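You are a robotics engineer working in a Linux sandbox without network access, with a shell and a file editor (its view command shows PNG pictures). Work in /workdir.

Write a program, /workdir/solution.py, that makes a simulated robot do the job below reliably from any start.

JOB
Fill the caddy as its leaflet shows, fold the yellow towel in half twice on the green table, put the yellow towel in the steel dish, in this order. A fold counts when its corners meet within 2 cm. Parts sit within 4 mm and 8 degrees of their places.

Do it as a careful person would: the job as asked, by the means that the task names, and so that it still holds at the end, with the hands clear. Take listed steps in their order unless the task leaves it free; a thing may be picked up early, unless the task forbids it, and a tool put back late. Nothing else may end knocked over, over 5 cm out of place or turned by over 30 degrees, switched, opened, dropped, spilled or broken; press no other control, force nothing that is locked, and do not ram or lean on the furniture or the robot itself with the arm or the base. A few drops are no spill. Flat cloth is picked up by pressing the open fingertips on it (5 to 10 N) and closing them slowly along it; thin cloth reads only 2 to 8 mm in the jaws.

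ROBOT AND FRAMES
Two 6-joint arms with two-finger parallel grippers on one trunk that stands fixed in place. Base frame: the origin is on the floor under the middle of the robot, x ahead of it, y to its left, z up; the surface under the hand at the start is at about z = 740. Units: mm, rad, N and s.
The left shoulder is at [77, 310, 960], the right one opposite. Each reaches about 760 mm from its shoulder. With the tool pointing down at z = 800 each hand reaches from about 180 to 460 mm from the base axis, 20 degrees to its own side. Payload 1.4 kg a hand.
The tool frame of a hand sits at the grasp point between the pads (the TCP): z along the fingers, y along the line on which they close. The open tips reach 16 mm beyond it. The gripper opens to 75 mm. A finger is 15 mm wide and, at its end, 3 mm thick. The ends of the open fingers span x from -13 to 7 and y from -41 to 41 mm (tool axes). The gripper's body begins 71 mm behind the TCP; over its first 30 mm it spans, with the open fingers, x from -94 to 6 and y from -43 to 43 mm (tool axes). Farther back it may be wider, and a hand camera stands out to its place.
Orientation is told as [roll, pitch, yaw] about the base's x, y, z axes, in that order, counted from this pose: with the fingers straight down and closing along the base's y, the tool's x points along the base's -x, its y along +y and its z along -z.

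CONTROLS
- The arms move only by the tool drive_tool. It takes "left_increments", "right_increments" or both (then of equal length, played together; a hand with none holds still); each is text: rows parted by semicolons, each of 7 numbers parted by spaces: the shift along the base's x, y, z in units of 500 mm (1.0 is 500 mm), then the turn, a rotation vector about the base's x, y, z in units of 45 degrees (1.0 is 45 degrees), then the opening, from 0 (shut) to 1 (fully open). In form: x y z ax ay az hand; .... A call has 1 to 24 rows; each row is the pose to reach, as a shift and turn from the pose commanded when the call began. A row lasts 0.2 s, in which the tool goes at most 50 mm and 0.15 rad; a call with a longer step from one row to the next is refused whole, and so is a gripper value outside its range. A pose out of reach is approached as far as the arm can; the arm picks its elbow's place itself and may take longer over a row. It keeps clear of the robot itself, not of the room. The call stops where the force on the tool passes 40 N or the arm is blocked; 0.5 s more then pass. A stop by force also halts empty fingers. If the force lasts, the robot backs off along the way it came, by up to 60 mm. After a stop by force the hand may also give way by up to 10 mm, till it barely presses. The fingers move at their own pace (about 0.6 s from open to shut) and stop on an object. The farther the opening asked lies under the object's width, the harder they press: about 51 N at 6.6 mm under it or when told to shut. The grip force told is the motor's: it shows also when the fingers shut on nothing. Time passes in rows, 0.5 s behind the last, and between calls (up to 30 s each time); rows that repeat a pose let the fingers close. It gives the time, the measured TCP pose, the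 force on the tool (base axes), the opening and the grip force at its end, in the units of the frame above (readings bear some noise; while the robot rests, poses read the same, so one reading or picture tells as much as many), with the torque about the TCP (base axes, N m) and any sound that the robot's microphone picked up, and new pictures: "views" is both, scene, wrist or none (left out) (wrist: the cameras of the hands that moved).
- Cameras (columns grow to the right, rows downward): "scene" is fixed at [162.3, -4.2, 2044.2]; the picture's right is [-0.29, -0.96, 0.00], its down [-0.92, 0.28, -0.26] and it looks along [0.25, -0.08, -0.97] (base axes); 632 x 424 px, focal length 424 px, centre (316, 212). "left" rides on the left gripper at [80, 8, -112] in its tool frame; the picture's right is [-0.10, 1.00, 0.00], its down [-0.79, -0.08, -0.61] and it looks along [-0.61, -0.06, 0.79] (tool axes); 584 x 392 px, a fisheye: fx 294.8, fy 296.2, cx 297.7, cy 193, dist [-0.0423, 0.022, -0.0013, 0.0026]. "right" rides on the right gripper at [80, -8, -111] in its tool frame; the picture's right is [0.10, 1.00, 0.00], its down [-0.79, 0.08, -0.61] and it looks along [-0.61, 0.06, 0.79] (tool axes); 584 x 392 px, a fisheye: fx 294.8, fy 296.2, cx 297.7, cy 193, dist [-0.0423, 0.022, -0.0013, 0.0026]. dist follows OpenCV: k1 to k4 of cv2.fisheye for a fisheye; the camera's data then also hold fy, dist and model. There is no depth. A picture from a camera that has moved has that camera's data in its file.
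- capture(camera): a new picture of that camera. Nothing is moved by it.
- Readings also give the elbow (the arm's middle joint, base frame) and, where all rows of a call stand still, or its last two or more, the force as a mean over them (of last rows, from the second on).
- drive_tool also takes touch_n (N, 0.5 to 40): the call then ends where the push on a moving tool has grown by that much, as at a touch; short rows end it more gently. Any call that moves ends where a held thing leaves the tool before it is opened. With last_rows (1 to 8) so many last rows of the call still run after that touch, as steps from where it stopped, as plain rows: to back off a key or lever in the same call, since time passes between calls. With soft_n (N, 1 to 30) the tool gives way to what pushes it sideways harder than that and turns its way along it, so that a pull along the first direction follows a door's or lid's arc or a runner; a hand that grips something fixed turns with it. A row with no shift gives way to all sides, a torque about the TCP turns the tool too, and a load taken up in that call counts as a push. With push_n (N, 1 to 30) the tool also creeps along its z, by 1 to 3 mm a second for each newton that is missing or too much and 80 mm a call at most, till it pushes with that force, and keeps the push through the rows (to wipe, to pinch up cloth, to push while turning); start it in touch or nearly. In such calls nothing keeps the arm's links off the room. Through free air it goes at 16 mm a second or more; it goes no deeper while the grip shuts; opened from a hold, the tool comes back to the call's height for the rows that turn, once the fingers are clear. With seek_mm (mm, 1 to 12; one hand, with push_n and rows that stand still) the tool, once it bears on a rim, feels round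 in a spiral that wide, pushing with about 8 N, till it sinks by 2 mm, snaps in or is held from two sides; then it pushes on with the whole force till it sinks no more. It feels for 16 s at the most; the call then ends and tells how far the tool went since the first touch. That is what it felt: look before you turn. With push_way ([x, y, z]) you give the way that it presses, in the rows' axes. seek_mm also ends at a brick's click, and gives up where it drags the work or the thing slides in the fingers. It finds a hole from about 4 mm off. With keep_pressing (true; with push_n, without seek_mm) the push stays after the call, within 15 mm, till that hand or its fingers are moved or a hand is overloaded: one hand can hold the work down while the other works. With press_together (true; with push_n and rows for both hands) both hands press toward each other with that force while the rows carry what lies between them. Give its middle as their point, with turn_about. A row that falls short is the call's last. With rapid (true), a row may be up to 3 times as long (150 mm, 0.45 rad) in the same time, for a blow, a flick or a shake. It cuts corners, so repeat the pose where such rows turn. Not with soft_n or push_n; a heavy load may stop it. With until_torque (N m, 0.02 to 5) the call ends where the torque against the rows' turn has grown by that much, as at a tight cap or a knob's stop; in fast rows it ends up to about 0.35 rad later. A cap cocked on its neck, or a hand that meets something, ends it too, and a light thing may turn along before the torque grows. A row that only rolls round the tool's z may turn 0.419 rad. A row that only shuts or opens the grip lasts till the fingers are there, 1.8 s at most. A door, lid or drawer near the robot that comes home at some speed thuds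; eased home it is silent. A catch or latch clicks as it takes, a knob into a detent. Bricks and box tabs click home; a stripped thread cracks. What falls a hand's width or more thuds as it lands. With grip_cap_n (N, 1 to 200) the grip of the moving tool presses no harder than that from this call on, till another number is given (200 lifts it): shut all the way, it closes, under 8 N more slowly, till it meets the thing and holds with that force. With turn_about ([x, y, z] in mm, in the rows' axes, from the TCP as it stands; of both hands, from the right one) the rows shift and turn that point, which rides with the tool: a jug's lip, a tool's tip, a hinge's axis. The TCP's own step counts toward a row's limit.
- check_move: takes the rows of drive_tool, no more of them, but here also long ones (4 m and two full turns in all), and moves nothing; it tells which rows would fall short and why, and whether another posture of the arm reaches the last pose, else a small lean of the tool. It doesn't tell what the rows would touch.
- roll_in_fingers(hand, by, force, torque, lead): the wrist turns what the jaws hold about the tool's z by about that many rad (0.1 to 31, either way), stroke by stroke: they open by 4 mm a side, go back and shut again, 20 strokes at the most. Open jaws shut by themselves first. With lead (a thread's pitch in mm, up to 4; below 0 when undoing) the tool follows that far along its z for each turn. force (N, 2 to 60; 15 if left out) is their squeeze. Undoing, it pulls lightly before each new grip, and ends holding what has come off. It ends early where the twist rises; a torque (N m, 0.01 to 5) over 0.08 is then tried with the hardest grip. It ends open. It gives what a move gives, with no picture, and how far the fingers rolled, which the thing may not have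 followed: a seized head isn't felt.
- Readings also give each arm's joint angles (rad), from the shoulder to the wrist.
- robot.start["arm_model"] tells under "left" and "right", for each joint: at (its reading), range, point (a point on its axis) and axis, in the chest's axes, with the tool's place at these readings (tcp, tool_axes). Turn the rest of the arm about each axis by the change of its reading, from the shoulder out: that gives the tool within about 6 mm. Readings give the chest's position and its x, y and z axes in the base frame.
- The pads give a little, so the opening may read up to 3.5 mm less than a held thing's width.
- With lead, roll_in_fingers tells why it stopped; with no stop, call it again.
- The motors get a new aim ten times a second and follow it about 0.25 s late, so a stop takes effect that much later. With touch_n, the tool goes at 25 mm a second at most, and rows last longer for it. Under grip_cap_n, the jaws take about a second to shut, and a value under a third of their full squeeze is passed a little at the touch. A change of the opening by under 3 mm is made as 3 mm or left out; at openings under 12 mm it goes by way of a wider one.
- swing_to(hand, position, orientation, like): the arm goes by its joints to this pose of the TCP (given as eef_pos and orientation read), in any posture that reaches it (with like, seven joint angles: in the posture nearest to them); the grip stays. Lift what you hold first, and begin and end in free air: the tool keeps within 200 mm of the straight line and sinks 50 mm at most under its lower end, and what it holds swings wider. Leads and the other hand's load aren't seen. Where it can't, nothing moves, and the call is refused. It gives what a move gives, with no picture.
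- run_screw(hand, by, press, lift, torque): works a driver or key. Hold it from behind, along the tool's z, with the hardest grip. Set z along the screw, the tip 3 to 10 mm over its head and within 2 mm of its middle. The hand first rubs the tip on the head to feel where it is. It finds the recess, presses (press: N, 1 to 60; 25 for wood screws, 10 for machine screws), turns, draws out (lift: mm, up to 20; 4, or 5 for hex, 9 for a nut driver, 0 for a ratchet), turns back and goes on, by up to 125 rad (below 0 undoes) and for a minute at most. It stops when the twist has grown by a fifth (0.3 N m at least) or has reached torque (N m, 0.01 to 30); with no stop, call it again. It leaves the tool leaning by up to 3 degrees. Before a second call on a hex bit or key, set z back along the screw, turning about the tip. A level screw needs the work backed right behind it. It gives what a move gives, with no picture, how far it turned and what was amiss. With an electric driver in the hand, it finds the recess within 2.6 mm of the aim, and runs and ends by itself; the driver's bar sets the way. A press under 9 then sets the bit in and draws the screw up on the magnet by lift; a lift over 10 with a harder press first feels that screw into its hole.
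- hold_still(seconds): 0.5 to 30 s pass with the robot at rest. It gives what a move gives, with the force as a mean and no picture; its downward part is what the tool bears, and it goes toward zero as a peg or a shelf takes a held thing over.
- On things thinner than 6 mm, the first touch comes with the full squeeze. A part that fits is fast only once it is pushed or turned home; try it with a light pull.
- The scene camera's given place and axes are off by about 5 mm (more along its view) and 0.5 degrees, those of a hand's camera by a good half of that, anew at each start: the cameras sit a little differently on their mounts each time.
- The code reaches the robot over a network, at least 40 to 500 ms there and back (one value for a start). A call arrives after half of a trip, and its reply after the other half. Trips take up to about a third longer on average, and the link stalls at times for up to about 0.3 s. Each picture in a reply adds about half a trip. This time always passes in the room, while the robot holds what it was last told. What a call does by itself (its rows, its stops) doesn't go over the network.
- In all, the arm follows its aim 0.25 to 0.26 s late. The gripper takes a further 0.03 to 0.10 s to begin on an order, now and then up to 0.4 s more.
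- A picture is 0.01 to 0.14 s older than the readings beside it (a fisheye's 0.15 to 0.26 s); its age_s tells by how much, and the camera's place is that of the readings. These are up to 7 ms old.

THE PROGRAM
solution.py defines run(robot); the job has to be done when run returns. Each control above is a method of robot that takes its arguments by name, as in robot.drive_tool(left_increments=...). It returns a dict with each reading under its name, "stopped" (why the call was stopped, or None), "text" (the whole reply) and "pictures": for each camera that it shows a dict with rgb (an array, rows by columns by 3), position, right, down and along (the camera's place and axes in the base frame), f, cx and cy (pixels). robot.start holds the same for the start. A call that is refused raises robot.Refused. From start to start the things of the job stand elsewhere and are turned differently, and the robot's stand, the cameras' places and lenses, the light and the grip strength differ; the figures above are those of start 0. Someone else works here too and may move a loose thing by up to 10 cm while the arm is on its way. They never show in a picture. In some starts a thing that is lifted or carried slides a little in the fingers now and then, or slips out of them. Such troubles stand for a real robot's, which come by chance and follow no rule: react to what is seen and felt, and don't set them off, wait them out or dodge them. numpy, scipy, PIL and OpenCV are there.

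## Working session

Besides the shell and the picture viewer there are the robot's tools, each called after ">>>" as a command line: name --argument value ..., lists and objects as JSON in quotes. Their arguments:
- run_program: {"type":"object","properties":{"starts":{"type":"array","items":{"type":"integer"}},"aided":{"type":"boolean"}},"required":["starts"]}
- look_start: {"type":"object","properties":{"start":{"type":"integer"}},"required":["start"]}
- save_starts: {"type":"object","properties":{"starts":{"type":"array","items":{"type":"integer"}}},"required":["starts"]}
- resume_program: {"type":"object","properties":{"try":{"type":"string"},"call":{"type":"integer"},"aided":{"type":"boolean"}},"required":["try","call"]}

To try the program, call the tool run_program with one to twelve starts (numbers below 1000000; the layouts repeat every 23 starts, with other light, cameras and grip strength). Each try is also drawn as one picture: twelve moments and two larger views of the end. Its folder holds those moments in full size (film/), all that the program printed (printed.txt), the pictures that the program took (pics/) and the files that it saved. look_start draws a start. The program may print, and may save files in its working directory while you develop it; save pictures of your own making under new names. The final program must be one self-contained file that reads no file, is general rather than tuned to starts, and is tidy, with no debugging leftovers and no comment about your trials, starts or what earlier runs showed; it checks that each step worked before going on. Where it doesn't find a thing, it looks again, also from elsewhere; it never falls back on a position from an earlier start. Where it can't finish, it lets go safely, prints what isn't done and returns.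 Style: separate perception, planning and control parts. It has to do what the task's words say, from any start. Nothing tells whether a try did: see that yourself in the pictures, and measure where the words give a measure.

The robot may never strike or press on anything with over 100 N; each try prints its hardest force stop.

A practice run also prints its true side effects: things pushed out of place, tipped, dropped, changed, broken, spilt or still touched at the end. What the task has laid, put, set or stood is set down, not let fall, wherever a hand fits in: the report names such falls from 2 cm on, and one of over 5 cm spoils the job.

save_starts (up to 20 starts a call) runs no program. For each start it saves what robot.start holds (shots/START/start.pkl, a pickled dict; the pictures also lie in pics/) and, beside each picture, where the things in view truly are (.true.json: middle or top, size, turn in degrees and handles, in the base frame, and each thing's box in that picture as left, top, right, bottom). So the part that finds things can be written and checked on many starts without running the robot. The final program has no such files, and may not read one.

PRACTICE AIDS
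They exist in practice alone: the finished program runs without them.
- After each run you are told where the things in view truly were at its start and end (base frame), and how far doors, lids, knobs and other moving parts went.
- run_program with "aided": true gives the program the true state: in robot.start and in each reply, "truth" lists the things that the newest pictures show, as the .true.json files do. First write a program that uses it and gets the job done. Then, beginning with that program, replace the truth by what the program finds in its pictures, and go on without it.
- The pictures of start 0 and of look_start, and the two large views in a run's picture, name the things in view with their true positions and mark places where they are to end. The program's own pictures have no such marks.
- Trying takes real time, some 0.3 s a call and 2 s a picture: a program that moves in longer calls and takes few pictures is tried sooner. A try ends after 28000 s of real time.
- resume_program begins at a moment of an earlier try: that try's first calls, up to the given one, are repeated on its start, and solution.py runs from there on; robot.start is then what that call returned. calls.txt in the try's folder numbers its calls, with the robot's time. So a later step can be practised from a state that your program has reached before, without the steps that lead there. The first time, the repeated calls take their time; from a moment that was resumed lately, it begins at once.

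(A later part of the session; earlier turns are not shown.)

```bash
cd /workdir; cat src/e_cloth.py
```

```text
from e_transfer import *  # build: drop

# ======================================================================================
# Planning: pinching, dragging and folding cloth
# ======================================================================================
SIGHT_DISTANCE = 90.0
OUTWARD = {"left": 1.0, "right": -1.0}
INWARD_HEM = {"left": "ahead", "right": "behind"}
# Dragged by a corner, the bulk of the cloth follows this far behind, with the short hem at this angle to it.
TRAIL, TRAIL_ANGLE = 200.0, 0.6


def tilt_of(pose):
    """The angle between the pose's z axis and the vertical."""
    return math.acos(min(1.0, abs(pose.R[2, 2])))


def polyline(points, spacing):
    """Points along the straight lines through these, at most `spacing` apart, without the first one."""
    return np.vstack([np.linspace(start, end, 2 + int(np.linalg.norm(end - start) / spacing))[1:]
                      for start, end in zip(points[:-1], points[1:])])


def trail(path, bulk):
    """Where the bulk of the cloth is while a corner goes along the path."""
    places = []
    for point in path:
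        bulk = point + (bulk - point) * min(1.0, TRAIL / (np.linalg.norm(bulk - point) + 1e-6))
        places.append(bulk)
    return np.array(places)


def first_found(choices):
    return next((choice for choice in choices if choice is not None), None)


class Grasp:
    """A way to pinch so many layers: the fingers' opening and push, and how far the outer tip stands beyond the edge.

    If it does, it stands on the table and turns the edge up; else both tips gather a ridge.
    """

    def __init__(self, layers, opening, out, force, inset=None):
        self.layers, self.opening, self.out, self.force = layers, opening, out, force
        inner = LAYER * layers * 0.55
        self.height, self.cant = (inner / 2, math.asin(inner / opening)) if out > 0.0 else (1.0 + LAYER * (layers - 1), 0.0)
        self.inset = inset or 8.0 + 8.0 * layers
        self.least = 2.6 * layers - 1.4
        self.most = 2.6 * layers + 2.4


# By layers, in the order in which they are tried.
BY_EDGE = {1: [Grasp(1, 40.0, 10.0, 7.0), Grasp(1, 48.0, 10.0, 8.0), Grasp(1, 52.0, 12.0, 10.0)],
           2: [Grasp(2, 48.0, 10.0, 11.0), Grasp(2, 52.0, 10.0, 12.0), Grasp(2, 58.0, 12.0, 13.0)],
           4: [Grasp(4, 70.0, 9.0, 14.0), Grasp(4, 75.0, 9.0, 17.0)]}
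UPPER_EDGE = [Grasp(1, 36.0, 6.0, 3.0), Grasp(1, 38.0, 7.0, 4.5), Grasp(1, 42.0, 8.0, 6.0)]
FROM_TOP = [Grasp(1, 40.0, -8.0, 6.0), Grasp(1, 48.0, -8.0, 7.0), Grasp(1, 56.0, -8.0, 8.0)]


class Pinch:
    """Two fingertips that close across a corner's hem "ahead" or "behind", by the first of these grasps.

    The hand looks along that hem (sense 1) or back (sense -1), turned by `toe` and with its tips tilted by `tilt`.
    """

    def __init__(self, side, corner, hem, grasps, sense=1.0, tilt=0.0, toe=0.0, rim=CLOTH_Z):
        self.side, self.corner, self.hem, self.grasps, self.grasp = side, corner, hem, grasps, grasps[0]
        self.sense, self.tilt, self.toe, self.rim, self.opening = sense, tilt, toe, rim, grasps[0].opening
        along, beside = (corner.ahead, corner.behind) if hem == "ahead" else (corner.behind, corner.ahead)
        inward, depth = unit(beside - (beside @ along) * along), self.opening - self.grasp.out
        self.yaw, self.across = bearing(sense * along) + toe, rot_z(toe) @ inward
        self.cant = self.grasp.cant * np.sign(np.cross(heading(self.yaw), inward)[2])
        slant = np.clip((beside @ along) / max(beside @ inward, 0.1), 0.0, 0.5)
        self.inset = self.grasp.inset + depth * slant + self.opening / 2 * abs(math.sin(toe))
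        self.point = at_height(corner.point + self.inset * along + (depth - self.opening / 2) * inward,
                               TABLE_Z + self.grasp.height + LAYER * corner.under)

    def anew(self, corner, grasps, more_tilt=0.0):
        return Pinch(self.side, corner, self.hem, grasps, self.sense, self.tilt + more_tilt, self.toe, self.rim)


class Fold:
    """A fold of so many layers, `span` wide and `length` long, made by bringing one side over in both hands.

    The hands face each other along that side, tilted and toed out to make room and to spare their wrists.
    Places are told as (ahead, height) from the line on which the corners meet, with the left hand to its left.
    The crease lies ahead of that line (sense 1) or behind it (-1); `stub` of the cloth falls beyond the fingers.
    """

    def __init__(self, layers, span, length, sense, stub, tilts, toes, over):
        self.layers, self.span, self.length, self.sense, self.stub, self.over = layers, span, length, sense, stub, over
        self.tilts, self.rims = dict(zip(SIDES, tilts)), {"left": CLOTH_Z + LAYER * (layers - 1), "right": CLOTH_Z}
        self.toes = {side: OUTWARD[side] * toe for side, toe in zip(SIDES, toes)}

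    def pinch(self, side, corner):
        grasps = BY_EDGE[self.layers] + FROM_TOP[:2] * (self.layers == 1)
        return Pinch(side, corner, INWARD_HEM[side], grasps, 1.0, self.tilts[side], self.toes[side], self.rims[side])


FIRST_FOLD = Fold(1, TOWEL_WIDTH, TOWEL_LENGTH, 1.0, 23.0, (0.15, 0.3), (0.0, 0.3), ((177.0, 119.0), (115.0, 92.0)))
SECOND_FOLD = Fold(2, TOWEL_LENGTH / 2 + 7.0, TOWEL_WIDTH, -1.0, 18.0, (0.45, 0.55), (0.35, 0.0),
                   ((-235.0, 55.0), (-185.0, 90.0), (-125.0, 90.0)))
# The hem's way while the towel hangs free and is laid on the table, in part or all of it.
HANG, DRAPE = (-30.0, 400.0), ((15.0, 365.0), (112.0, 273.0), (243.0, 135.0))
LAYING = (*DRAPE, (TOWEL_LENGTH - 25.0, 40.0), (TOWEL_LENGTH + 5.0, 8.0))


class Drag:
    """A corner's way over the table, as the poses of the hand that has pinched it.

    With `partner`, the hand keeps its hold, and the hem's other corner is expected there.
    """

    def __init__(self, pinch, way, cost=0.0, partner=None):
        self.pinch, self.way, self.cost, self.partner = pinch, way, cost, partner
        self.point = pinch.point


class Haul:
    """The heap's way over the table, as the first and last pose of the hand that has its middle."""

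    def __init__(self, side, first, last):
        self.side, self.first, self.last, self.point = side, first, last, first.p


class ClothPlanner:
    """Chooses where the towel is spread and folded, and the hands' poses on it."""

    def __init__(self, space):
        self.space, self.scene = space, space.scene

    def caddy_berth(self):
        """The least y of the caddy's middle that leaves room for the towel."""
        return min(270.0, self.scene.calibration.table.p[1] + TABLE_HALF[1] - CADDY_HALF[0] - 30.0)

    def front(self):
        """The place before the robot, between the caddy and the dish, at which the towel is spread."""
        calibration, dish = self.scene.calibration, self.scene.things["dish"].pose
        dish_edge = dish.p[1] + np.abs(dish.R[1, :2]) @ DISH_HALF[:2]
        y = max(min(-50.0, calibration.caddy.p[1] - CADDY_HALF[0] - 200.0), dish_edge + 220.0)
        return np.array([max(350.0, calibration.table.p[0] - TABLE_HALF[0] + 110.0), y, CLOTH_Z])

    def room(self, points, *but):
        """The distance of each point on the table from its edges and from the things on it."""
        gaps = [thing.distance(points + 5.0 * UP) for name, thing in self.scene.things.items()
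                if name not in ("towel", *but) and name not in self.scene.seated]
        return np.min([*gaps, self.scene.calibration.inside_table(points)], axis=0)

    def room_for(self, cloth):
        return self.room(polyline([corner.point for corner in cloth.corners() * 2][:5], 40.0)).min()

    def hand_at(self, side, point, yaw, tilt=0.0, rise=0.0, lean=False, most=0.85, cant=0.0):
        """The hand with its fingertips at the point, tilted as much more as it takes to reach there and `rise` higher.

        Without `lean` it tilts about the line on which the fingers close, so that both tips stay level.
        None if `most` is not enough.
        """
        azimuth = self.space.kinematics[side].azimuth(point)
        for more in np.arange(0.0, most + 0.01, 0.05):
            axes = (rot(-more * heading(azimuth + math.pi / 2)) @ hand_axes(yaw, tilt) if lean
                    else hand_axes(yaw, tilt + more * np.sign(math.cos(yaw - azimuth)), cant))
            pose = tip_pose(point, axes)
            if self.space.reaches(side, pose, 0.12) and self.space.reaches(side, pose.shifted(rise * UP), 0.08):
                return pose
        return None

    def free(self, side, pose, opening, *ignore):
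        return pose is not None and self.space.clearance(side, pose, opening, ignore=("towel", "arm", *ignore)) > 6.0

    def pinch_hand(self, pinch):
        """The hand's pose for the pinch, or None."""
        pose = self.hand_at(pinch.side, pinch.point, pinch.yaw, pinch.tilt, 45.0, most=max(0.7 - pinch.tilt, 0.0), cant=pinch.cant)
        return pose if self.free(pinch.side, pose, pinch.opening) else None

    def beside(self, pinch):
        """The pinch, tilted as much more as it takes to keep clear of the other hand, and the hand's pose for it."""
        for more in np.arange(0.0, 0.26, 0.05):
            tilted = pinch.anew(pinch.corner, pinch.grasps, more)
            pose = self.pinch_hand(tilted)
            if pose and self.space.clearance(pinch.side, pose, pinch.opening, ignore=("towel",)) > 5.0:
                return tilted, pose
        return pinch, None

    def sighting(self, side, pose, opening):
        """A pose a little way back from this one, from which the hand's camera shows what the fingers will touch; or None."""
        sign = np.sign(wrap(self.space.kinematics[side].azimuth(pose.p) - bearing(-pose.R[:, 0])))
        for turn, far in itertools.product((0.0, 0.15, 0.3, -0.15), (SIGHT_DISTANCE, 0.75 * SIGHT_DISTANCE)):
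            axes = rot_z(sign * turn) @ pose.R
            back = Pose(pose.p - far * axes[:, 2], axes)
            back = self.space.lifted(side, back, back.p[2])
            if back and np.linalg.norm(back.p - pose.p) < 1.3 * far and self.space.clearance(side, back, opening, ignore=("towel",)) > 3.0:
                return back
        return None

    def apart(self, hands, opening):
        return self.space.gap(*(self.space.balls(side, pose, opening) for side, pose in hands.items())) > 18.0

    # ---- Spreading ----

    def drag_way(self, pinch, path, turns, down):
        """The hand's poses that take the pinched corner along the path, turned by these angles, and maybe down; or None."""
        way, grasp = [], pinch.point + 10.0 * pinch.across - pinch.corner.point
        heights = np.where(self.scene.things["dish"].distance(path + 5.0 * UP) < 70.0, 60.0, 38.0)
        for point, turn, height in zip(path, turns, heights):
            last = down and len(way) == len(path) - 1
            point = at_height(point + rot_z(turn) @ grasp, CLOTH_Z + (0.0 if last else height))
            level = self.hand_at(pinch.side, point, pinch.yaw + turn, rise=45.0, most=0.7) if last else None
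            way.append(level or self.hand_at(pinch.side, point, pinch.yaw + turn, rise=45.0, lean=True, most=0.7))
            if not self.free(pinch.side, way[-1], pinch.opening):
                return None
        return way

    def drag_by(self, pinch, path, inwards, down=True):
        """The drag by this pinch along the path, with the cloth about toward `inwards` from the corner; or None."""
        turns = np.unwrap([0.0] + [bearing(inward) - bearing(pinch.corner.inward) for inward in inwards])[1:]
        shares = np.arange(1, len(path) + 1) / len(path)
        first = self.pinch_hand(pinch)
        for slack in (0.0, 0.3, -0.3, 0.6, -0.6, 0.9, -0.9) if first is not None else ():
            way = self.drag_way(pinch, path, turns * np.minimum(3.0 * shares, 1.0) + slack * shares, down)
            if way is not None:
                return Drag(pinch, way, abs(slack) + 2.0 * tilt_of(first) + tilt_of(way[-1]) + 3.0 * abs(way[-1].R[2, 1]))
        return None

    def drag(self, sides, corner, hem, path, inwards):
        """The best drag of the corner along the path, or None. A pinch across `hem` leaves the cloth flatter."""
        grasps = BY_EDGE[1][:1] * (corner.flaw < FLAT_FLAW) + FROM_TOP
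        drags = [self.drag_by(Pinch(side, corner, across, grasps, sense), path, inwards)
                 for side, across, sense in itertools.product(sides, ("ahead", "behind"), (1.0, -1.0))]
        return min(filter(None, drags), key=lambda drag: drag.cost + 0.7 * (drag.pinch.hem != hem), default=None)

    def stretch(self, towel, corner, turns):
        """The best drag that draws the corner out of the heap, so that its short hem straightens; or None.

        The pull is turned by one of these angles from the way straight out, away from the side on which that hem lies.
        """
        hem, sign = ("ahead", -1.0) if towel.straight_run(corner, -1.0) > TOWEL_WIDTH + 20.0 else ("behind", 1.0)
        away = unit(corner.point - towel.middle)
        anchor = corner.point - 160.0 * (rot_z(0.7 * sign) @ away)
        choices = []
        for turn, length in itertools.product(turns, (150.0, 175.0, 200.0, 220.0, 240.0)):
            end = corner.point + length * (rot_z(sign * turn) @ away)
            span, back = np.linalg.norm(end - anchor), unit(anchor - end)
            room = self.room(np.linspace(end, end + min(span, TOWEL_WIDTH) * back, 12)).min()
            reach = min(np.linalg.norm((end - kinematics.base)[:2]) for kinematics in self.space.kinematics.values())
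            merit = min(span, 365.0) + 1.5 * min(room, 45.0) - 25.0 * abs(turn - 1.25) - 0.4 * max(reach - 580.0, 0.0)
            if room > 5.0 and reach < 670.0 and span > 325.0:
                choices.append((merit - 0.02 * length, end, rot_z(-sign * math.pi / 4) @ back))
        for side, (_, end, inward) in itertools.product(SIDES[::-1], sorted(choices, key=lambda choice: -choice[0])[:10]):
            path = polyline([corner.point, end], 60.0)
            drag = self.drag([side], corner, hem, path, [inward] * len(path))
            if drag is not None:
                return drag
        return None

    def haul(self, towel):
        """The haul that brings the heap before the robot; or None."""
        goal = self.front() + (20.0, -20.0, 0.0)
        for side in SIDES[::-1] if np.linalg.norm(goal - towel.middle) > 40.0 else ():
            yaw = self.space.kinematics[side].azimuth(towel.middle)
            first = self.hand_at(side, towel.middle + 4.0 * UP, yaw, rise=70.0)
            last = first and self.hand_at(side, goal + 4.0 * UP, yaw, tilt_of(first), 70.0)
            if self.free(side, first, FULL_OPENING) and self.free(side, last, FULL_OPENING):
                return Haul(side, first, last)
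        return None

    def align(self, towel, hem):
        """The drag that should leave the hem before the robot, slanting so that its trailing corner can be tugged; or None."""
        front, gaps, choices = self.front(), Heap(towel).gaps, []
        vias = Grid((280.0, front[1] - 360.0), (640.0, front[1] + 280.0), 70.0).points(CLOTH_Z).reshape(-1, 3)
        for end, ahead, out, via in itertools.product(hem.flat, (60.0, 120.0), (130.0, 190.0), [None, *vias[self.room(vias) > 50.0]]):
            corner, goal = getattr(hem, end), front + (ahead, OUTWARD[end] * out, 0.0)
            path = polyline([corner.point, goal] if via is None else [corner.point, via, goal], 50.0)
            bulk = trail(path, towel.middle)
            spans = np.linalg.norm(bulk - path, axis=1)
            back = rot_z(-OUTWARD[end] * TRAIL_ANGLE) @ unit(bulk[-1] - goal)
            askew, partner = wrap(bearing(OUTWARD[end] * back) + 1.35 + 0.55 * OUTWARD[end]), goal + TOWEL_WIDTH * back
            cost = 100.0 * abs(askew) + 1.5 * max(150.0 - spans.min(), 0.0) + TRAIL - spans[-1] + 1.5 * len(path)
            cost += max(120.0 - self.room(bulk[1:]).min(initial=120.0), 0.0) + 0.7 * max(front[0] - partner[0], 0.0)
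            cost += 0.2 * max(path[:, 0].max() - 520.0, 0.0) + 3.0 * max(40.0 - self.room(path).min(), 0.0)
            cost += 0.15 * np.sum(np.maximum(30.0 - towel.grid.lookup(gaps, path[1:4], 30.0), 0.0))
            if np.linalg.norm(bulk[-1] - towel.middle) > 25.0 and spans.min() > 70.0:
                choices.append((cost, corner, INWARD_HEM[end], path, bulk - path))
        return first_found(self.drag(SIDES, *choice[1:]) for choice in sorted(choices, key=lambda choice: choice[0])[:15])

    def tugs(self, towel, hem, side):
        """Pulls on the hem's corner at this side, as (cost, path, the bulk's path, the other corner thereafter).

        A corner that trails over the table comes to lie flat, so a bunched one has to be drawn along some way.
        """
        corner, mate, sign = getattr(hem, side), getattr(hem, other(side)), OUTWARD[side]
        out, flat = unit(corner.point - mate.point), other(side) in hem.flat and mate.flaw < 1.0
        beside = sign * wrap(bearing(towel.middle - corner.point) - bearing(-out))
        pulls = list(itertools.product(np.arange(0.0, 1.66, 0.15), np.arange(80.0, 381.0, 30.0)))
        for turn, length in [(0.0, max(TOWEL_WIDTH - hem.span, 5.0))] * flat + pulls:
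            path = polyline([corner.point, corner.point + length * (rot_z(-sign * turn) @ out)], 50.0)
            bulk = trail(path, towel.middle)
            angle = beside + (TRAIL_ANGLE - beside) * min(length / 250.0, 1.0)
            back = -out if length < 70.0 else rot_z(-sign * angle) @ unit(bulk[-1] - path[-1])
            point = path[-1] + (TOWEL_WIDTH - 12.0) * back
            travel, askew = np.linalg.norm(point - mate.point), wrap(bearing(sign * back) + 1.25)
            cost = 0.1 * length + 40.0 * abs(askew) + 40.0 * corner.flaw
            cost += 0.0 if flat else max(160.0 - travel, 0.0) + 50.0 * abs(turn - 0.85)
            cost += 0.5 * max(90.0 - self.room(bulk).min(), 0.0) + 0.3 * max(40.0 - self.room(path).min(), 0.0)
            cost += max(90.0 - self.room(point[None])[0], 0.0) + max(300.0 - point[0], 0.0)
            cost += 0.4 * max(np.linalg.norm((point - self.space.kinematics[other(side)].base)[:2]) - 480.0, 0.0)
            if abs(askew) < 0.8 and self.room(path, "dish").min() > 30.0 and (flat or travel > 90.0 and turn > 0.5):
                square = [-back, rot_z(sign * math.pi / 2) @ back][::int(-sign)]
                yield cost, path, bulk - path, Corner(point, *square, 0.0)

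    def tug(self, towel, hem):
        """The drag by which one hand, holding on, brings the hem's other corner flat to the other hand; or None."""
        sides = [side for side in hem.flat if self.pinch_hand(FIRST_FOLD.pinch(side, getattr(hem, side)))]
        choices = sorted(((*tug, side) for side in sides for tug in self.tugs(towel, hem, side)), key=lambda tug: tug[0])
        for cost, path, inwards, partner, side in choices[:25]:
            second = self.pinch_hand(FIRST_FOLD.pinch(other(side), partner)) if cost < 200.0 else None
            drag = second and self.drag_by(FIRST_FOLD.pinch(side, getattr(hem, side)), path, inwards, False)
            if drag and self.apart({side: drag.way[-1], other(side): second}, 48.0):
                return Drag(drag.pinch, drag.way, cost, partner.point)
        return None

    def spreading_moves(self, towel, left_at):
        """Moves that bring a short hem nearer to being held at both ends, the most promising first; or None for each."""
        hems, tips = towel.hems(left_at), towel.tips()
        for plan, hem in itertools.product((self.tug, self.align), hems):
            yield plan(towel, hem)
        for corner in tips[:1]:
            yield self.stretch(towel, corner, np.arange(0.95, 1.6, 0.1))
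        yield self.haul(towel)
        for corner in tips[:4]:
            yield self.stretch(towel, corner, np.arange(-0.25, 2.1, 0.15))

    # ---- Folding ----

    def hem_hands(self, pinches, line, span, ahead, height, lean=True):
        """The hands that hold a side of this span stretched, `ahead` of a line on the table and `height` above it; or None."""
        hands = {}
        for side, pinch in pinches.items():
            point = line.to_world((ahead, OUTWARD[side] * (span / 2 - pinch.inset - 1.5), height))
            yaw = bearing(-OUTWARD[side] * line.R[:, 1]) + pinch.toe
            hands[side] = self.hand_at(side, point, yaw, pinch.tilt, 0.0 if lean else 45.0, lean, 1.1)
            if not self.free(side, hands[side], 0.0 if lean else pinch.opening):
                return None
        return hands if self.apart(hands, 10.0) else None

    def side_tug(self, folded):
        """The drag by which one hand takes the once folded towel's left side and brings its other end to the other hand."""
        def pinch(side, pull):
            return SECOND_FOLD.pinch(side, folded.corner(OUTWARD[side], 1).placed(Pose(pull * folded.frame.R[:, 0], np.eye(3))))

        def both(pull):
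            hands = {side: self.pinch_hand(pinch(side, pull)) for side in SIDES}
            return None not in hands.values() and self.apart(hands, BY_EDGE[2][0].opening)

        for margin, pull in itertools.product((12.0, 0.0), sorted(np.arange(-100.0, 101.0, 10.0), key=abs)):
            side = "left" if pull >= 0.0 else "right"
            if all(map(both, {pull - margin, pull, pull + margin})) and self.pinch_hand(pinch(side, 0.0)):
                return Drag(pinch(side, 0.0), [self.pinch_hand(pinch(side, pull))], abs(pull), pinch(other(side), pull))
        return None

    def swing(self, pinches, line):
        """The lines along which the held side draws the towel to where it can be turned over onto its other side; or None."""
        fold, choices = SECOND_FOLD, []
        reach = fold.length - fold.stub
        for goal in Grid(line.p[:2] - (200.0, 160.0), line.p[:2] + (0.0, 80.0), 20.0).points(CLOTH_Z).reshape(-1, 3):
            tail, lines = line.to_world((reach, 0.0, 0.0)), []
            for point in np.linspace(line.p, goal, 5)[1:]:
                lines.append(Pose(point, rot_z(bearing(tail - point))))
                tail = lines[-1].to_world((reach, 0.0, 0.0))
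            turn, pull = abs(line.twist_to(lines[-1])[5]), np.linalg.norm(tail - line.to_world((reach, 0.0, 0.0)))
            cloth = Rectangle(lines[-1].shifted((reach - fold.length / 2) * lines[-1].R[:, 0]), np.array([fold.length, fold.span]))
            if np.linalg.norm(goal - line.to_world((reach, 0.0, 0.0))) >= reach - 1.0 and pull >= 0.45 * fold.span * turn:
                far = np.linalg.norm((cloth.corner(1, 1).point - self.space.kinematics["left"].base)[:2])
                choices.append((max(far, 560.0) + 40.0 * turn + 0.1 * pull + max(25.0 - self.room_for(cloth), 0.0) * 5.0, lines))
        for _, lines in sorted(choices, key=lambda choice: choice[0]):
            end = lines[-1].shifted(reach * lines[-1].R[:, 0])
            stops = [(end, *stop) for stop in (*fold.over, (-fold.stub, 20.0), (20.0, 20.0))] + [(step, 0.0, 22.0) for step in lines]
            if all(self.hem_hands(pinches, step, fold.span, *stop) for step, *stop in stops):
                return lines
        return None

    def site(self, pinches, length, place, stops, suits=bool):
        """The line near `place` (x, y, yaw) from which the held cloth is to lie ahead over this length; or None.

        The hands have to reach the stops there, and the cloth as it will lie has to suit what follows.
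        """
        steps = itertools.product((0.0, 20.0, -20.0, -40.0), np.arange(-120.0, 121.0, 20.0), (0.0, 0.1, -0.1, 0.2, -0.2))
        choices = []
        for step in steps:
            x, y, yaw = np.add(place, step)
            line = Pose((x, y, CLOTH_Z), rot_z(yaw))
            cloth = Rectangle(line.shifted(length / 2 * line.R[:, 0]), np.array([length, TOWEL_WIDTH]))
            room = self.room_for(cloth)
            if room > 15.0:
                choices.append((np.linalg.norm(np.multiply(step, (1.5, 1.0, 250.0))) - 2.0 * min(room, 50.0), line, cloth))
        for _, line, cloth in sorted(choices, key=lambda choice: choice[0]):
            if all(self.hem_hands(pinches, line, TOWEL_WIDTH, *stop) for stop in stops) and suits(cloth):
                return line
        return None

    def fold_site(self, pinches):
        """The line on the table at which the first fold's corners are to meet; or None."""
        def suits(folded):
            tug = self.side_tug(folded)
            return tug is not None and tug.cost < 35.0

        stops = [HANG, *DRAPE, *FIRST_FOLD.over, (0.0, 2.0, False), (55.0, 2.0, False)]
        return self.site(pinches, TOWEL_LENGTH / 2 + 7.0, (420.0, -150.0, 0.7), stops, suits)

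    def flat_site(self, pinches):
        """The line from which the towel can be laid out flat; or None."""
        return self.site(pinches, TOWEL_LENGTH, (330.0, -70.0, 0.0), (HANG, *LAYING))

    # ---- Stowing ----

    def hem_side_pinch(self, folded):
        """The right hand's pinch on the twice folded towel, in the middle of the side that has the hems; or None."""
        corner = folded.corner(-1, -1)
        pinch = Pinch("right", corner.placed(Pose((folded.size[0] / 2 - 40.0) * corner.ahead, np.eye(3))), "ahead", BY_EDGE[4])
        return pinch if self.pinch_hand(pinch) else None

    def into_dish(self, length, depth):
        """The right hand's poses that set the hanging towel's end on the dish's floor and lay it down from there; or None."""
        dish, hang = self.scene.things["dish"].pose, length - depth
        floor = Pose(at_height(dish.p, DISH_FLOOR), rot_z(wrap(2 * bearing(dish.R[:, 0])) / 2))
        stations = [(0.0, hang + 65.0), (0.0, hang + 10.0)]
        stations += [(-hang * ahead, 3.0 * LAYER + hang * height) for ahead, height in ((0.3, 0.8), (0.65, 0.5), (0.97, 0.15), (1.04, 0.0))]
        for shift, tilt in itertools.product((12.0, 24.0), np.arange(0.0, 0.61, 0.05)):
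            way = [tip_pose(floor.to_world((length / 2 + shift + x, 0.0, z)), hand_axes(bearing(-floor.R[:, 1]), tilt))
                   for x, z in stations]
            way[:-2] = [self.hand_at("right", pose.to_world(TIP_REACH * UP), bearing(-floor.R[:, 1]), tilt, lean=True) for pose in way[:-2]]
            if all(self.free("right", pose, 60.0, "dish") and self.space.reaches("right", pose, 0.1) for pose in way):
                return way
        return None
```

```bash
cd /workdir; cat src/i_towel.py
```

```text
from h_caddy import *  # build: drop

# ======================================================================================
# Control: taking and leaving cloth
# ======================================================================================


class Hold:
    """Cloth in a hand: the opening that gathered it, and toward which finger (1 or -1 along y) its edge lies."""

    def __init__(self, opening, edge, pinch=None):
        self.opening, self.edge, self.pinch = opening, edge, pinch


class ClothHands:
    """The ways in which the hands take cloth and leave it."""

    def __init__(self, operator):
        self.operator, self.rig, self.scene, self.space = operator, operator.rig, operator.scene, operator.space
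        self.planner = ClothPlanner(self.space)
        self.holds = {}

    def map_towel(self, middle, size=150.0, cell=2.0, z=CLOTH_Z):
        """Look at the towel from above till all of its outline is well seen."""
        self.operator.park("left")
        towel = TowelMap(middle, 225.0 * cell, cell, z)
        points = Grid(np.subtract(middle[:2], size), np.add(middle[:2], size), size).points(z).reshape(-1, 3)
        for _ in range(4):
            view = self.operator.view("right", points, (300.0, 360.0, 420.0), towel.eyes)
            towel.add(view, self.scene.hidden("towel", "dish"))
            if not towel.area:
                self.scene.lost.add("towel")
                raise Trouble("the towel is not where it was")
            points = towel.doubtful(0.12)[::3]
            if len(points) < 2:
                break
            points = points + 25.0 * line_of_sight(towel.middle, points)[0]
        self.scene.things["towel"] = Heap(towel)
        return towel

    def sight(self, side, point, reach, under=0, z=CLOTH_Z):
        """The corner near the point as the hand's own camera shows it now, in the arm's terms; or None."""
        view = self.operator.look(side)
        patch = TowelMap(point, 130.0, 1.0, z)
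        patch.add(view, self.scene.hidden("towel"))
        seen = patch.corner_near(point, reach)
        return seen and (seen.uppermost(view, under) if under else seen).placed(view.slack)

    def hover(self, side, pose, opening):
        """Bring the hand to where its camera shows the cloth that it is to touch at this pose."""
        self.operator.note_arms()
        above = self.planner.sighting(side, pose, opening)
        if above is None:
            raise Trouble(f"the {side} hand cannot get at the towel")
        self.operator.go(side, above, opening, ignore=("towel",))

    def press(self, poses, force):
        """Bring the fingertips down to these poses from just above, and press them on the cloth."""
        rig = self.rig
        above = {side: pose.shifted(8.0 * UP) for side, pose in poses.items()}
        if not rig.follow({side: [pose] for side, pose in above.items()}, step=25.0):
            note('cut', rig.reply['text'][:260])
        rig.settle(above, 1.0, 2)
        rig.nudge({side: rig.arms[side].give(pose, -force * UP, pose.to_world(FINGER_TIP * UP)) - 8.0 * np.eye(6)[2]
                   for side, pose in poses.items()}, step=10.0, rest=2)

    def wipe(self, openings, still):
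        """Bring the fingers to these openings slowly; one (1 or -1 along y; 0 for neither) stays where it is."""
        arms = self.rig.arms
        changes = {side: opening - arms[side].width for side, opening in openings.items()}
        shares = np.linspace(0.0, 1.0, 2 + round(max(map(abs, changes.values())) / 7.0))[1:]
        shifts = {side: -still[side] * changes[side] / 2 * unit(at_height(self.rig.hand(side).R[:, 1], 0.0))
                  for side in openings}
        done = self.rig.drive({side: [arms[side].aim.shifted(share * shifts[side]) for share in shares] for side in openings},
                              {side: list(arms[side].width + shares * changes[side]) for side in openings})
        if not done:
            self.rig.grip(openings, 2)
        return shifts

    def gather(self, side, pose, hold, force, least, most=FULL_OPENING):
        """Shut the open fingertips on the cloth, toward the inner one, and lift it a little; tells whether they hold enough."""
        self.press({side: pose}, force)
        shift = self.wipe({side: 0.0}, {side: -0.9 * hold.edge})[side]
        self.rig.move(side, pose.shifted(0.6 * shift + 18.0 * UP), step=12.0)
        self.holds[side] = hold
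        note('pinch', side, hold.opening, force, 'tilt', tilt_of(pose) * 57, 'width', self.rig.arms[side].width)
        if not least <= self.rig.arms[side].width <= most:
            self.leave({side: pose.shifted(0.6 * shift)})
        return side in self.holds

    def take_corner(self, pinch, reach=35.0):
        """Pinch the corner, by one grasp after the other until the fingers hold all of its layers."""
        side, grasps = pinch.side, pinch.grasps
        for k, grasp in enumerate(grasps):
            self.operator.note_arms()
            pose = self.planner.beside(pinch.anew(pinch.corner, grasps[k:]))[1]
            if pose is not None:
                self.hover(side, pose, grasp.opening)
                seen = self.sight(side, pinch.corner.point, reach, pinch.corner.under, pinch.rim)
                note('sight', side, seen and (seen.point - pinch.corner.point, round(seen.flaw, 1)))
                if seen is None or seen.inward @ pinch.corner.inward < 0.8:
                    raise Trouble("the towel's corner is not where it was")
                pinch, pose = self.planner.beside(pinch.anew(seen, grasps[k:]))
            if pose is None:
                raise Trouble(f"the {side} hand cannot reach the towel's corner")
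            hold = Hold(grasp.opening, -np.sign(pose.R[:, 1] @ pinch.across), pinch)
            if self.gather(side, pose, hold, grasp.force, grasp.least, grasp.most if pinch.corner.under else FULL_OPENING):
                return
        raise Trouble(f"the {side} hand does not get hold of the towel")

    def check_holds(self):
        if any(self.rig.arms[side].width < 1.0 for side in self.holds):
            raise Trouble("the towel has slipped out of the fingers")

    def lift_off(self, poses):
        self.rig.follow({side: [self.space.lifted(side, pose, pose.p[2] + rise) or pose for rise in (10.0, 45.0)]
                         for side, pose in poses.items()}, step=15.0)

    def leave(self, poses, force=3.0):
        """Set the held cloth down, and wipe what the fingers have gathered flat again toward its edge."""
        self.press(poses, force)
        holds = {side: self.holds.pop(side) for side in poses}
        self.log('pressed', self.film)
        shifts = self.wipe({side: min(hold.opening + 12.0, FULL_OPENING) for side, hold in holds.items()},
                           {side: -hold.edge for side, hold in holds.items()})
        self.log('opened', self.film)
        self.lift_off({side: pose.shifted(shifts[side]) for side, pose in poses.items()})

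    def let_go(self):
        """Lower whatever cloth the hands still hold onto the table, open them and go up."""
        downs = {}
        for side in self.holds:
            hand = self.rig.hand(side)
            poses = (self.planner.hand_at(side, at_height(hand.p + shift, CLOTH_Z + 15.0), bearing(-hand.R[:, 0]), lean=True)
                     for shift in (0.3 * (hand.p[2] - CLOTH_Z - 40.0) * heading(0.0), np.zeros(3)))
            downs[side] = next((pose for pose in poses if self.planner.free(side, pose, 50.0)), hand)
        self.holds = {}
        if downs:
            self.rig.follow({side: [pose] for side, pose in downs.items()}, step=25.0)
            self.rig.grip({side: 50.0 for side in downs}, 3)
        for side in SIDES:
            if self.rig.hand(side).p[2] < TABLE_Z + 110.0:
                self.operator.rise(side, 60.0)

    def drag(self, drag):
        """Take a corner and draw it along; it is left at the end, unless the other hand is to take its partner."""
        side = drag.pinch.side
        self.operator.park(other(side))
        self.take_corner(drag.pinch)
        self.rig.move(side, *drag.way[:-1], drag.way[-1].shifted(12.0 * UP), step=28.0)
        self.check_holds()
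        if drag.partner is None:
            self.leave({side: drag.way[-1]})

    def haul(self, haul):
        """Take the heap by its middle and slide it along the table."""
        side = haul.side
        self.operator.park(other(side))
        self.hover(side, haul.first, 60.0)
        if not self.gather(side, haul.first, Hold(60.0, 0.0), 8.0, 1.0):
            raise Trouble(f"the {side} hand does not get hold of the towel")
        self.rig.move(side, haul.last.shifted(15.0 * UP), haul.last.shifted(6.0 * UP), step=22.0)
        self.holds.pop(side)
        self.rig.grip({side: 55.0}, 3)
        self.operator.rise(side, 70.0)


# ======================================================================================
# Control: spreading, folding and stowing the towel
# ======================================================================================


def line_between(corners, span):
    """The frame on the line from the "right" to the "left" corner, with y that way, and that line's length up to `span`."""
    across = at_height(corners["left"] - corners["right"], 0.0)
    span = min(np.linalg.norm(across), span + 3.0)
    height = (corners["left"][2] + corners["right"][2]) / 2
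    return Pose(at_height(corners["right"] + span / 2 * unit(across), height), rot_z(bearing(across) - math.pi / 2)), span


class TowelWork(ClothHands):
    """Spreads the towel, folds it twice and lays it in the dish."""

    def __init__(self, operator):
        super().__init__(operator)
        self.tried, self.left_at = [], None

    def spread(self, towel):
        """Make one move toward holding a short hem in both hands; tells whether they now do."""
        for move in filter(None, self.planner.spreading_moves(towel, self.left_at)):
            kind = (type(move), getattr(move, "partner", None) is None)
            if not any(kind == before and np.linalg.norm(move.point - point) < 15.0 for before, point in self.tried):
                break
        else:
            self.tried = []
            raise Trouble("no corner of the towel can be taken")
        self.tried = self.tried[-3:] + [(kind, move.point)]
        if isinstance(move, Haul):
            note('haul', move.side, move.first.p, move.last.p)
            self.haul(move)
            return False
        note('drag', move.pinch.side, move.pinch.hem, move.pinch.sense, move.pinch.corner.point, move.pinch.corner.flaw, move.way[-1].p, move.cost, move.partner)
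        self.drag(move)
        self.left_at = at_height(move.way[-1].to_world(TIP_REACH * UP), CLOTH_Z)
        if move.partner is not None:
            self.take_partner(other(move.pinch.side), move.partner)
        return move.partner is not None

    def take_partner(self, side, expected):
        """Find the other end of the hem that one hand holds, and take it with this one."""
        held, patch = self.rig.hand(other(side)).p, TowelMap(expected, 260.0, 2.0)
        points = Grid(expected[:2] - 70.0, expected[:2] + 70.0, 70.0).points(CLOTH_Z).reshape(-1, 3)
        for _ in range(2):
            patch.add(self.operator.view(side, points, (260.0, 320.0, 380.0), patch.eyes), self.scene.hidden("towel", "dish"))
            partner = patch.hem_end(held, INWARD_HEM[side])
            self.log_map(patch, 'partner', expected, partner and (partner.point, round(partner.flaw, 1)))
            if partner is not None:
                return self.take_corner(FIRST_FOLD.pinch(side, partner))
        raise Trouble("the hem's other corner does not lie free")

    def pinches(self):
        return {side: self.holds[side].pinch for side in SIDES}

    def hem_hands(self, line, span, *stop):
        return self.planner.hem_hands(self.pinches(), line, span, *stop)

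    def carry_hem(self, line, span, way, step=25.0, rest=1):
        """Carry the held side through these places (ahead, height), counted from a line on the table."""
        self.carry([self.hem_hands(line, span, *stop) for stop in way], step, rest)

    def carry(self, stops, step, rest=1):
        if None in stops:
            raise Trouble("the hands cannot carry the towel there")
        if not self.rig.follow({side: [stop[side] for stop in stops] for side in SIDES}, step=step, rest=rest):
            note(self.rig.reply['text'][:300])
            raise Trouble("the hands were stopped with the towel")
        self.check_holds()

    def held_line(self, fold):
        return line_between({side: at_height(self.rig.hand(side).p, CLOTH_Z) for side in SIDES}, fold.span)[0]

    def lift(self, site):
        """Lift the held hem off the table where it lies, and bring it over the site."""
        line = self.held_line(FIRST_FOLD)
        for share in (0.3, 0.6, 1.0):
            stop = (0.0, 0.6 * share * TOWEL_LENGTH)
            if share == 1.0 or self.hem_hands(line.toward(site, share), TOWEL_WIDTH, *stop):
                self.carry_hem(line.toward(site, share), TOWEL_WIDTH, [stop], 30.0, 0)

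    def hang(self, site, shake):
        self.carry_hem(site, TOWEL_WIDTH, [HANG], 35.0, 6)
        if shake:
            beats = [site.R @ beat for beat in [(30.0, 0.0, 0.0), (-20.0, 0.0, -55.0)] * 4 + [(0.0, 0.0, 0.0)] * 6]
            self.rig.drive({side: [self.rig.arms[side].aim.shifted(beat) for beat in beats] for side in SIDES}, rapid=True)
        self.log('hang')

    def lay_out(self):
        """Lay the hanging towel out away from the robot, which leaves its other hem free."""
        site = self.planner.flat_site(self.pinches())
        if site is None:
            raise Trouble("there is no room to lay the towel out")
        self.hang(site, True)
        self.carry_hem(site, TOWEL_WIDTH, LAYING)
        self.holds = {}
        self.rig.grip({side: 50.0 for side in SIDES}, 4)
        self.lift_off({side: self.rig.hand(side) for side in SIDES})
        self.scene.things["towel"].middle = site.to_world((TOWEL_LENGTH / 2, 0.0, 0.0))

    def lower_corners(self, fold, line, reach):
        """The square corners near this line's ends, each as its own hand sees it."""
        found = {}
        for side in SIDES:
            seen = self.sight(side, line.to_world((0.0, OUTWARD[side] * fold.span / 2, 0.0)), reach, 0, fold.rims[side])
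            note('lower', side, seen and (seen.point, round(seen.flaw, 1), line.R.T @ seen.inward * 10))
            if seen is not None and seen.flaw < 3.0 and seen.inward @ line.R @ unit((fold.sense, -OUTWARD[side], 0.0)) > 0.85:
                found[side] = seen.point
        return found

    def bring_over(self, fold, line):
        """Bring the held side over the half that lies on the table; gives the lower corners near this line, or None."""
        self.carry_hem(line, fold.span, fold.over, 22.0, 0)
        corners = {}
        for shift in (0.0, -40.0):
            self.carry_hem(line, fold.span, [(fold.sense * (80.0 + shift), 55.0)], 22.0)
            corners.update(self.lower_corners(fold, line.shifted(fold.sense * (shift + 10.0) * line.R[:, 0]), 65.0))
            if len(corners) == 2:
                break
        self.log('near', False)
        if len(corners) == 2 and abs(np.linalg.norm(corners["left"] - corners["right"]) - fold.span) < 12.0 * fold.layers:
            return corners
        return None

    def lay_over(self, fold, corners):
        """Set the held side down on the lower corners; gives the line between those."""
        self.carry_hem(*line_between(corners, fold.span), [(fold.sense * (fold.stub + 25.0), 30.0 + LAYER * fold.layers)], 15.0)
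        corners.update(self.lower_corners(fold, line_between(corners, fold.span)[0], 15.0))
        line, span = line_between(corners, fold.span)
        hands = self.hem_hands(line, span, fold.sense * fold.stub, 2 * LAYER * fold.layers - 4.0, fold.layers > 1)
        if hands is None:
            raise Trouble("the hands cannot set the towel down")
        self.log('before', False)
        for hold in self.holds.values():
            hold.edge *= fold.sense
        self.leave(hands, 1.0 + fold.layers)
        self.log('left')
        return line

    def fold_once(self):
        """Hang the towel by the hem that the hands hold, lay its lower half on the table and bring that hem back over it.

        Gives the line on which the corners meet; or None, if the towel could only be laid out flatter.
        """
        site = self.planner.fold_site(self.pinches())
        if site is None:
            raise Trouble("there is no room to fold the towel")
        note('site', site.p, bearing(site.R[:, 0]))
        self.lift(site)
        sound = all(hold.pinch.corner.flaw < 1.8 and self.rig.arms[side].width < 6.5 for side, hold in self.holds.items())
        note('widths', [self.rig.arms[side].width for side in SIDES])
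        for attempt in range(2 * sound):
            self.hang(site, attempt > 0)
            self.carry_hem(site, TOWEL_WIDTH, DRAPE)
            corners = self.bring_over(FIRST_FOLD, site)
            if corners is not None:
                return self.lay_over(FIRST_FOLD, corners)
        return self.lay_out()

    def fold_again(self):
        """Turn the held side of the once folded towel over onto its other side; gives the line on which the corners meet."""
        lines = self.planner.swing(self.pinches(), self.held_line(SECOND_FOLD))
        if lines is None:
            raise Trouble("there is no room to fold the towel again")
        note('swing', self.held_line(SECOND_FOLD).p, lines[-1].p, bearing(lines[-1].R[:, 0]))
        self.carry([self.hem_hands(line, SECOND_FOLD.span, 0.0, 22.0) for line in lines], 12.0)
        self.yaw = bearing(lines[-1].R[:, 0]); self.log('swung')
        corners = self.bring_over(SECOND_FOLD, lines[-1].shifted((TOWEL_WIDTH - SECOND_FOLD.stub) * lines[-1].R[:, 0]))
        if corners is None:
            raise Trouble("the towel's lower half does not lie straight")
        return self.lay_over(SECOND_FOLD, corners)

    def measure(self, middle, yaw, z=CLOTH_Z):
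        """The folded towel as a rectangle."""
        towel = self.map_towel(middle, 100.0, 1.5, z)
        folded = towel.rectangle(yaw)
        self.log_map(towel, 'rect', folded.frame.p, bearing(folded.frame.R[:, 0]), folded.size, round(folded.stray))
        return folded

    def take_top(self, folded):
        """Take the upper layer of the once folded towel by its hem."""
        self.operator.park("left")
        for side in SIDES[::-1]:
            corner = folded.corner(-1, OUTWARD[side], 1)
            self.take_corner(FIRST_FOLD.pinch(side, corner).anew(corner, UPPER_EDGE), 50.0)

    def take_side(self, folded):
        """Take both layers of the once folded towel at the ends of its left side."""
        tug = self.planner.side_tug(folded)
        if tug is None:
            raise Trouble("the hands cannot take the folded towel's side")
        note('side tug', tug.pinch.side, tug.way[0].p - tug.point)
        self.drag(tug)
        self.take_corner(tug.partner, 65.0)

    def find_dish(self):
        dish = self.scene.things["dish"].pose
        points = dish.to_world([(x, y, 15.0) for x in (-160.0, 0.0, 160.0) for y in (-130.0, 0.0, 130.0)])
        views = []
        for _ in range(2):
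            views.append(self.operator.view("right", points, (330.0, 380.0, 430.0), [view.camera.pose.p for view in views]))
        found = search_dish(views, self.scene.calibration)
        note('dish', dish.p, found and found.pose.p)
        if found is None:
            raise Trouble("the dish is not where it was")
        self.scene.things["dish"] = found

    def stow(self, folded):
        """Take all layers of the twice folded towel by the side that has the hems, carry it to the dish and lay it in."""
        self.find_dish()
        pinch, way = self.planner.hem_side_pinch(folded), self.planner.into_dish(folded.size[1], 33.0)
        if pinch is None or way is None:
            raise Trouble("the right hand cannot bring the towel to the dish")
        pose = self.planner.pinch_hand(pinch)
        self.hover("right", pose, pinch.opening)
        pose = self.operator.look("right").slack @ pose
        if not self.gather("right", pose, Hold(pinch.opening, -1.0), pinch.grasp.force, pinch.grasp.least):
            raise Trouble("the right hand does not get hold of all the layers")
        self.log('pinched')
        hand = self.rig.hand("right")
        high = self.space.lifted("right", hand.shifted(60.0 * folded.frame.R[:, 1]), way[0].p[2])
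        self.rig.move("right", hand.toward(high, 0.5).shifted(20.0 * UP), high, step=20.0)
        self.log('lifted')
        self.rig.move("right", *self.space.sweep("right", high, way[0]), step=25.0, rest=3)
        self.check_holds()
        self.log('over')
        self.rig.move("right", *way[1:-1], step=14.0)
        self.log('laid')
        self.leave({"right": way[-1]}, 4.0)
```

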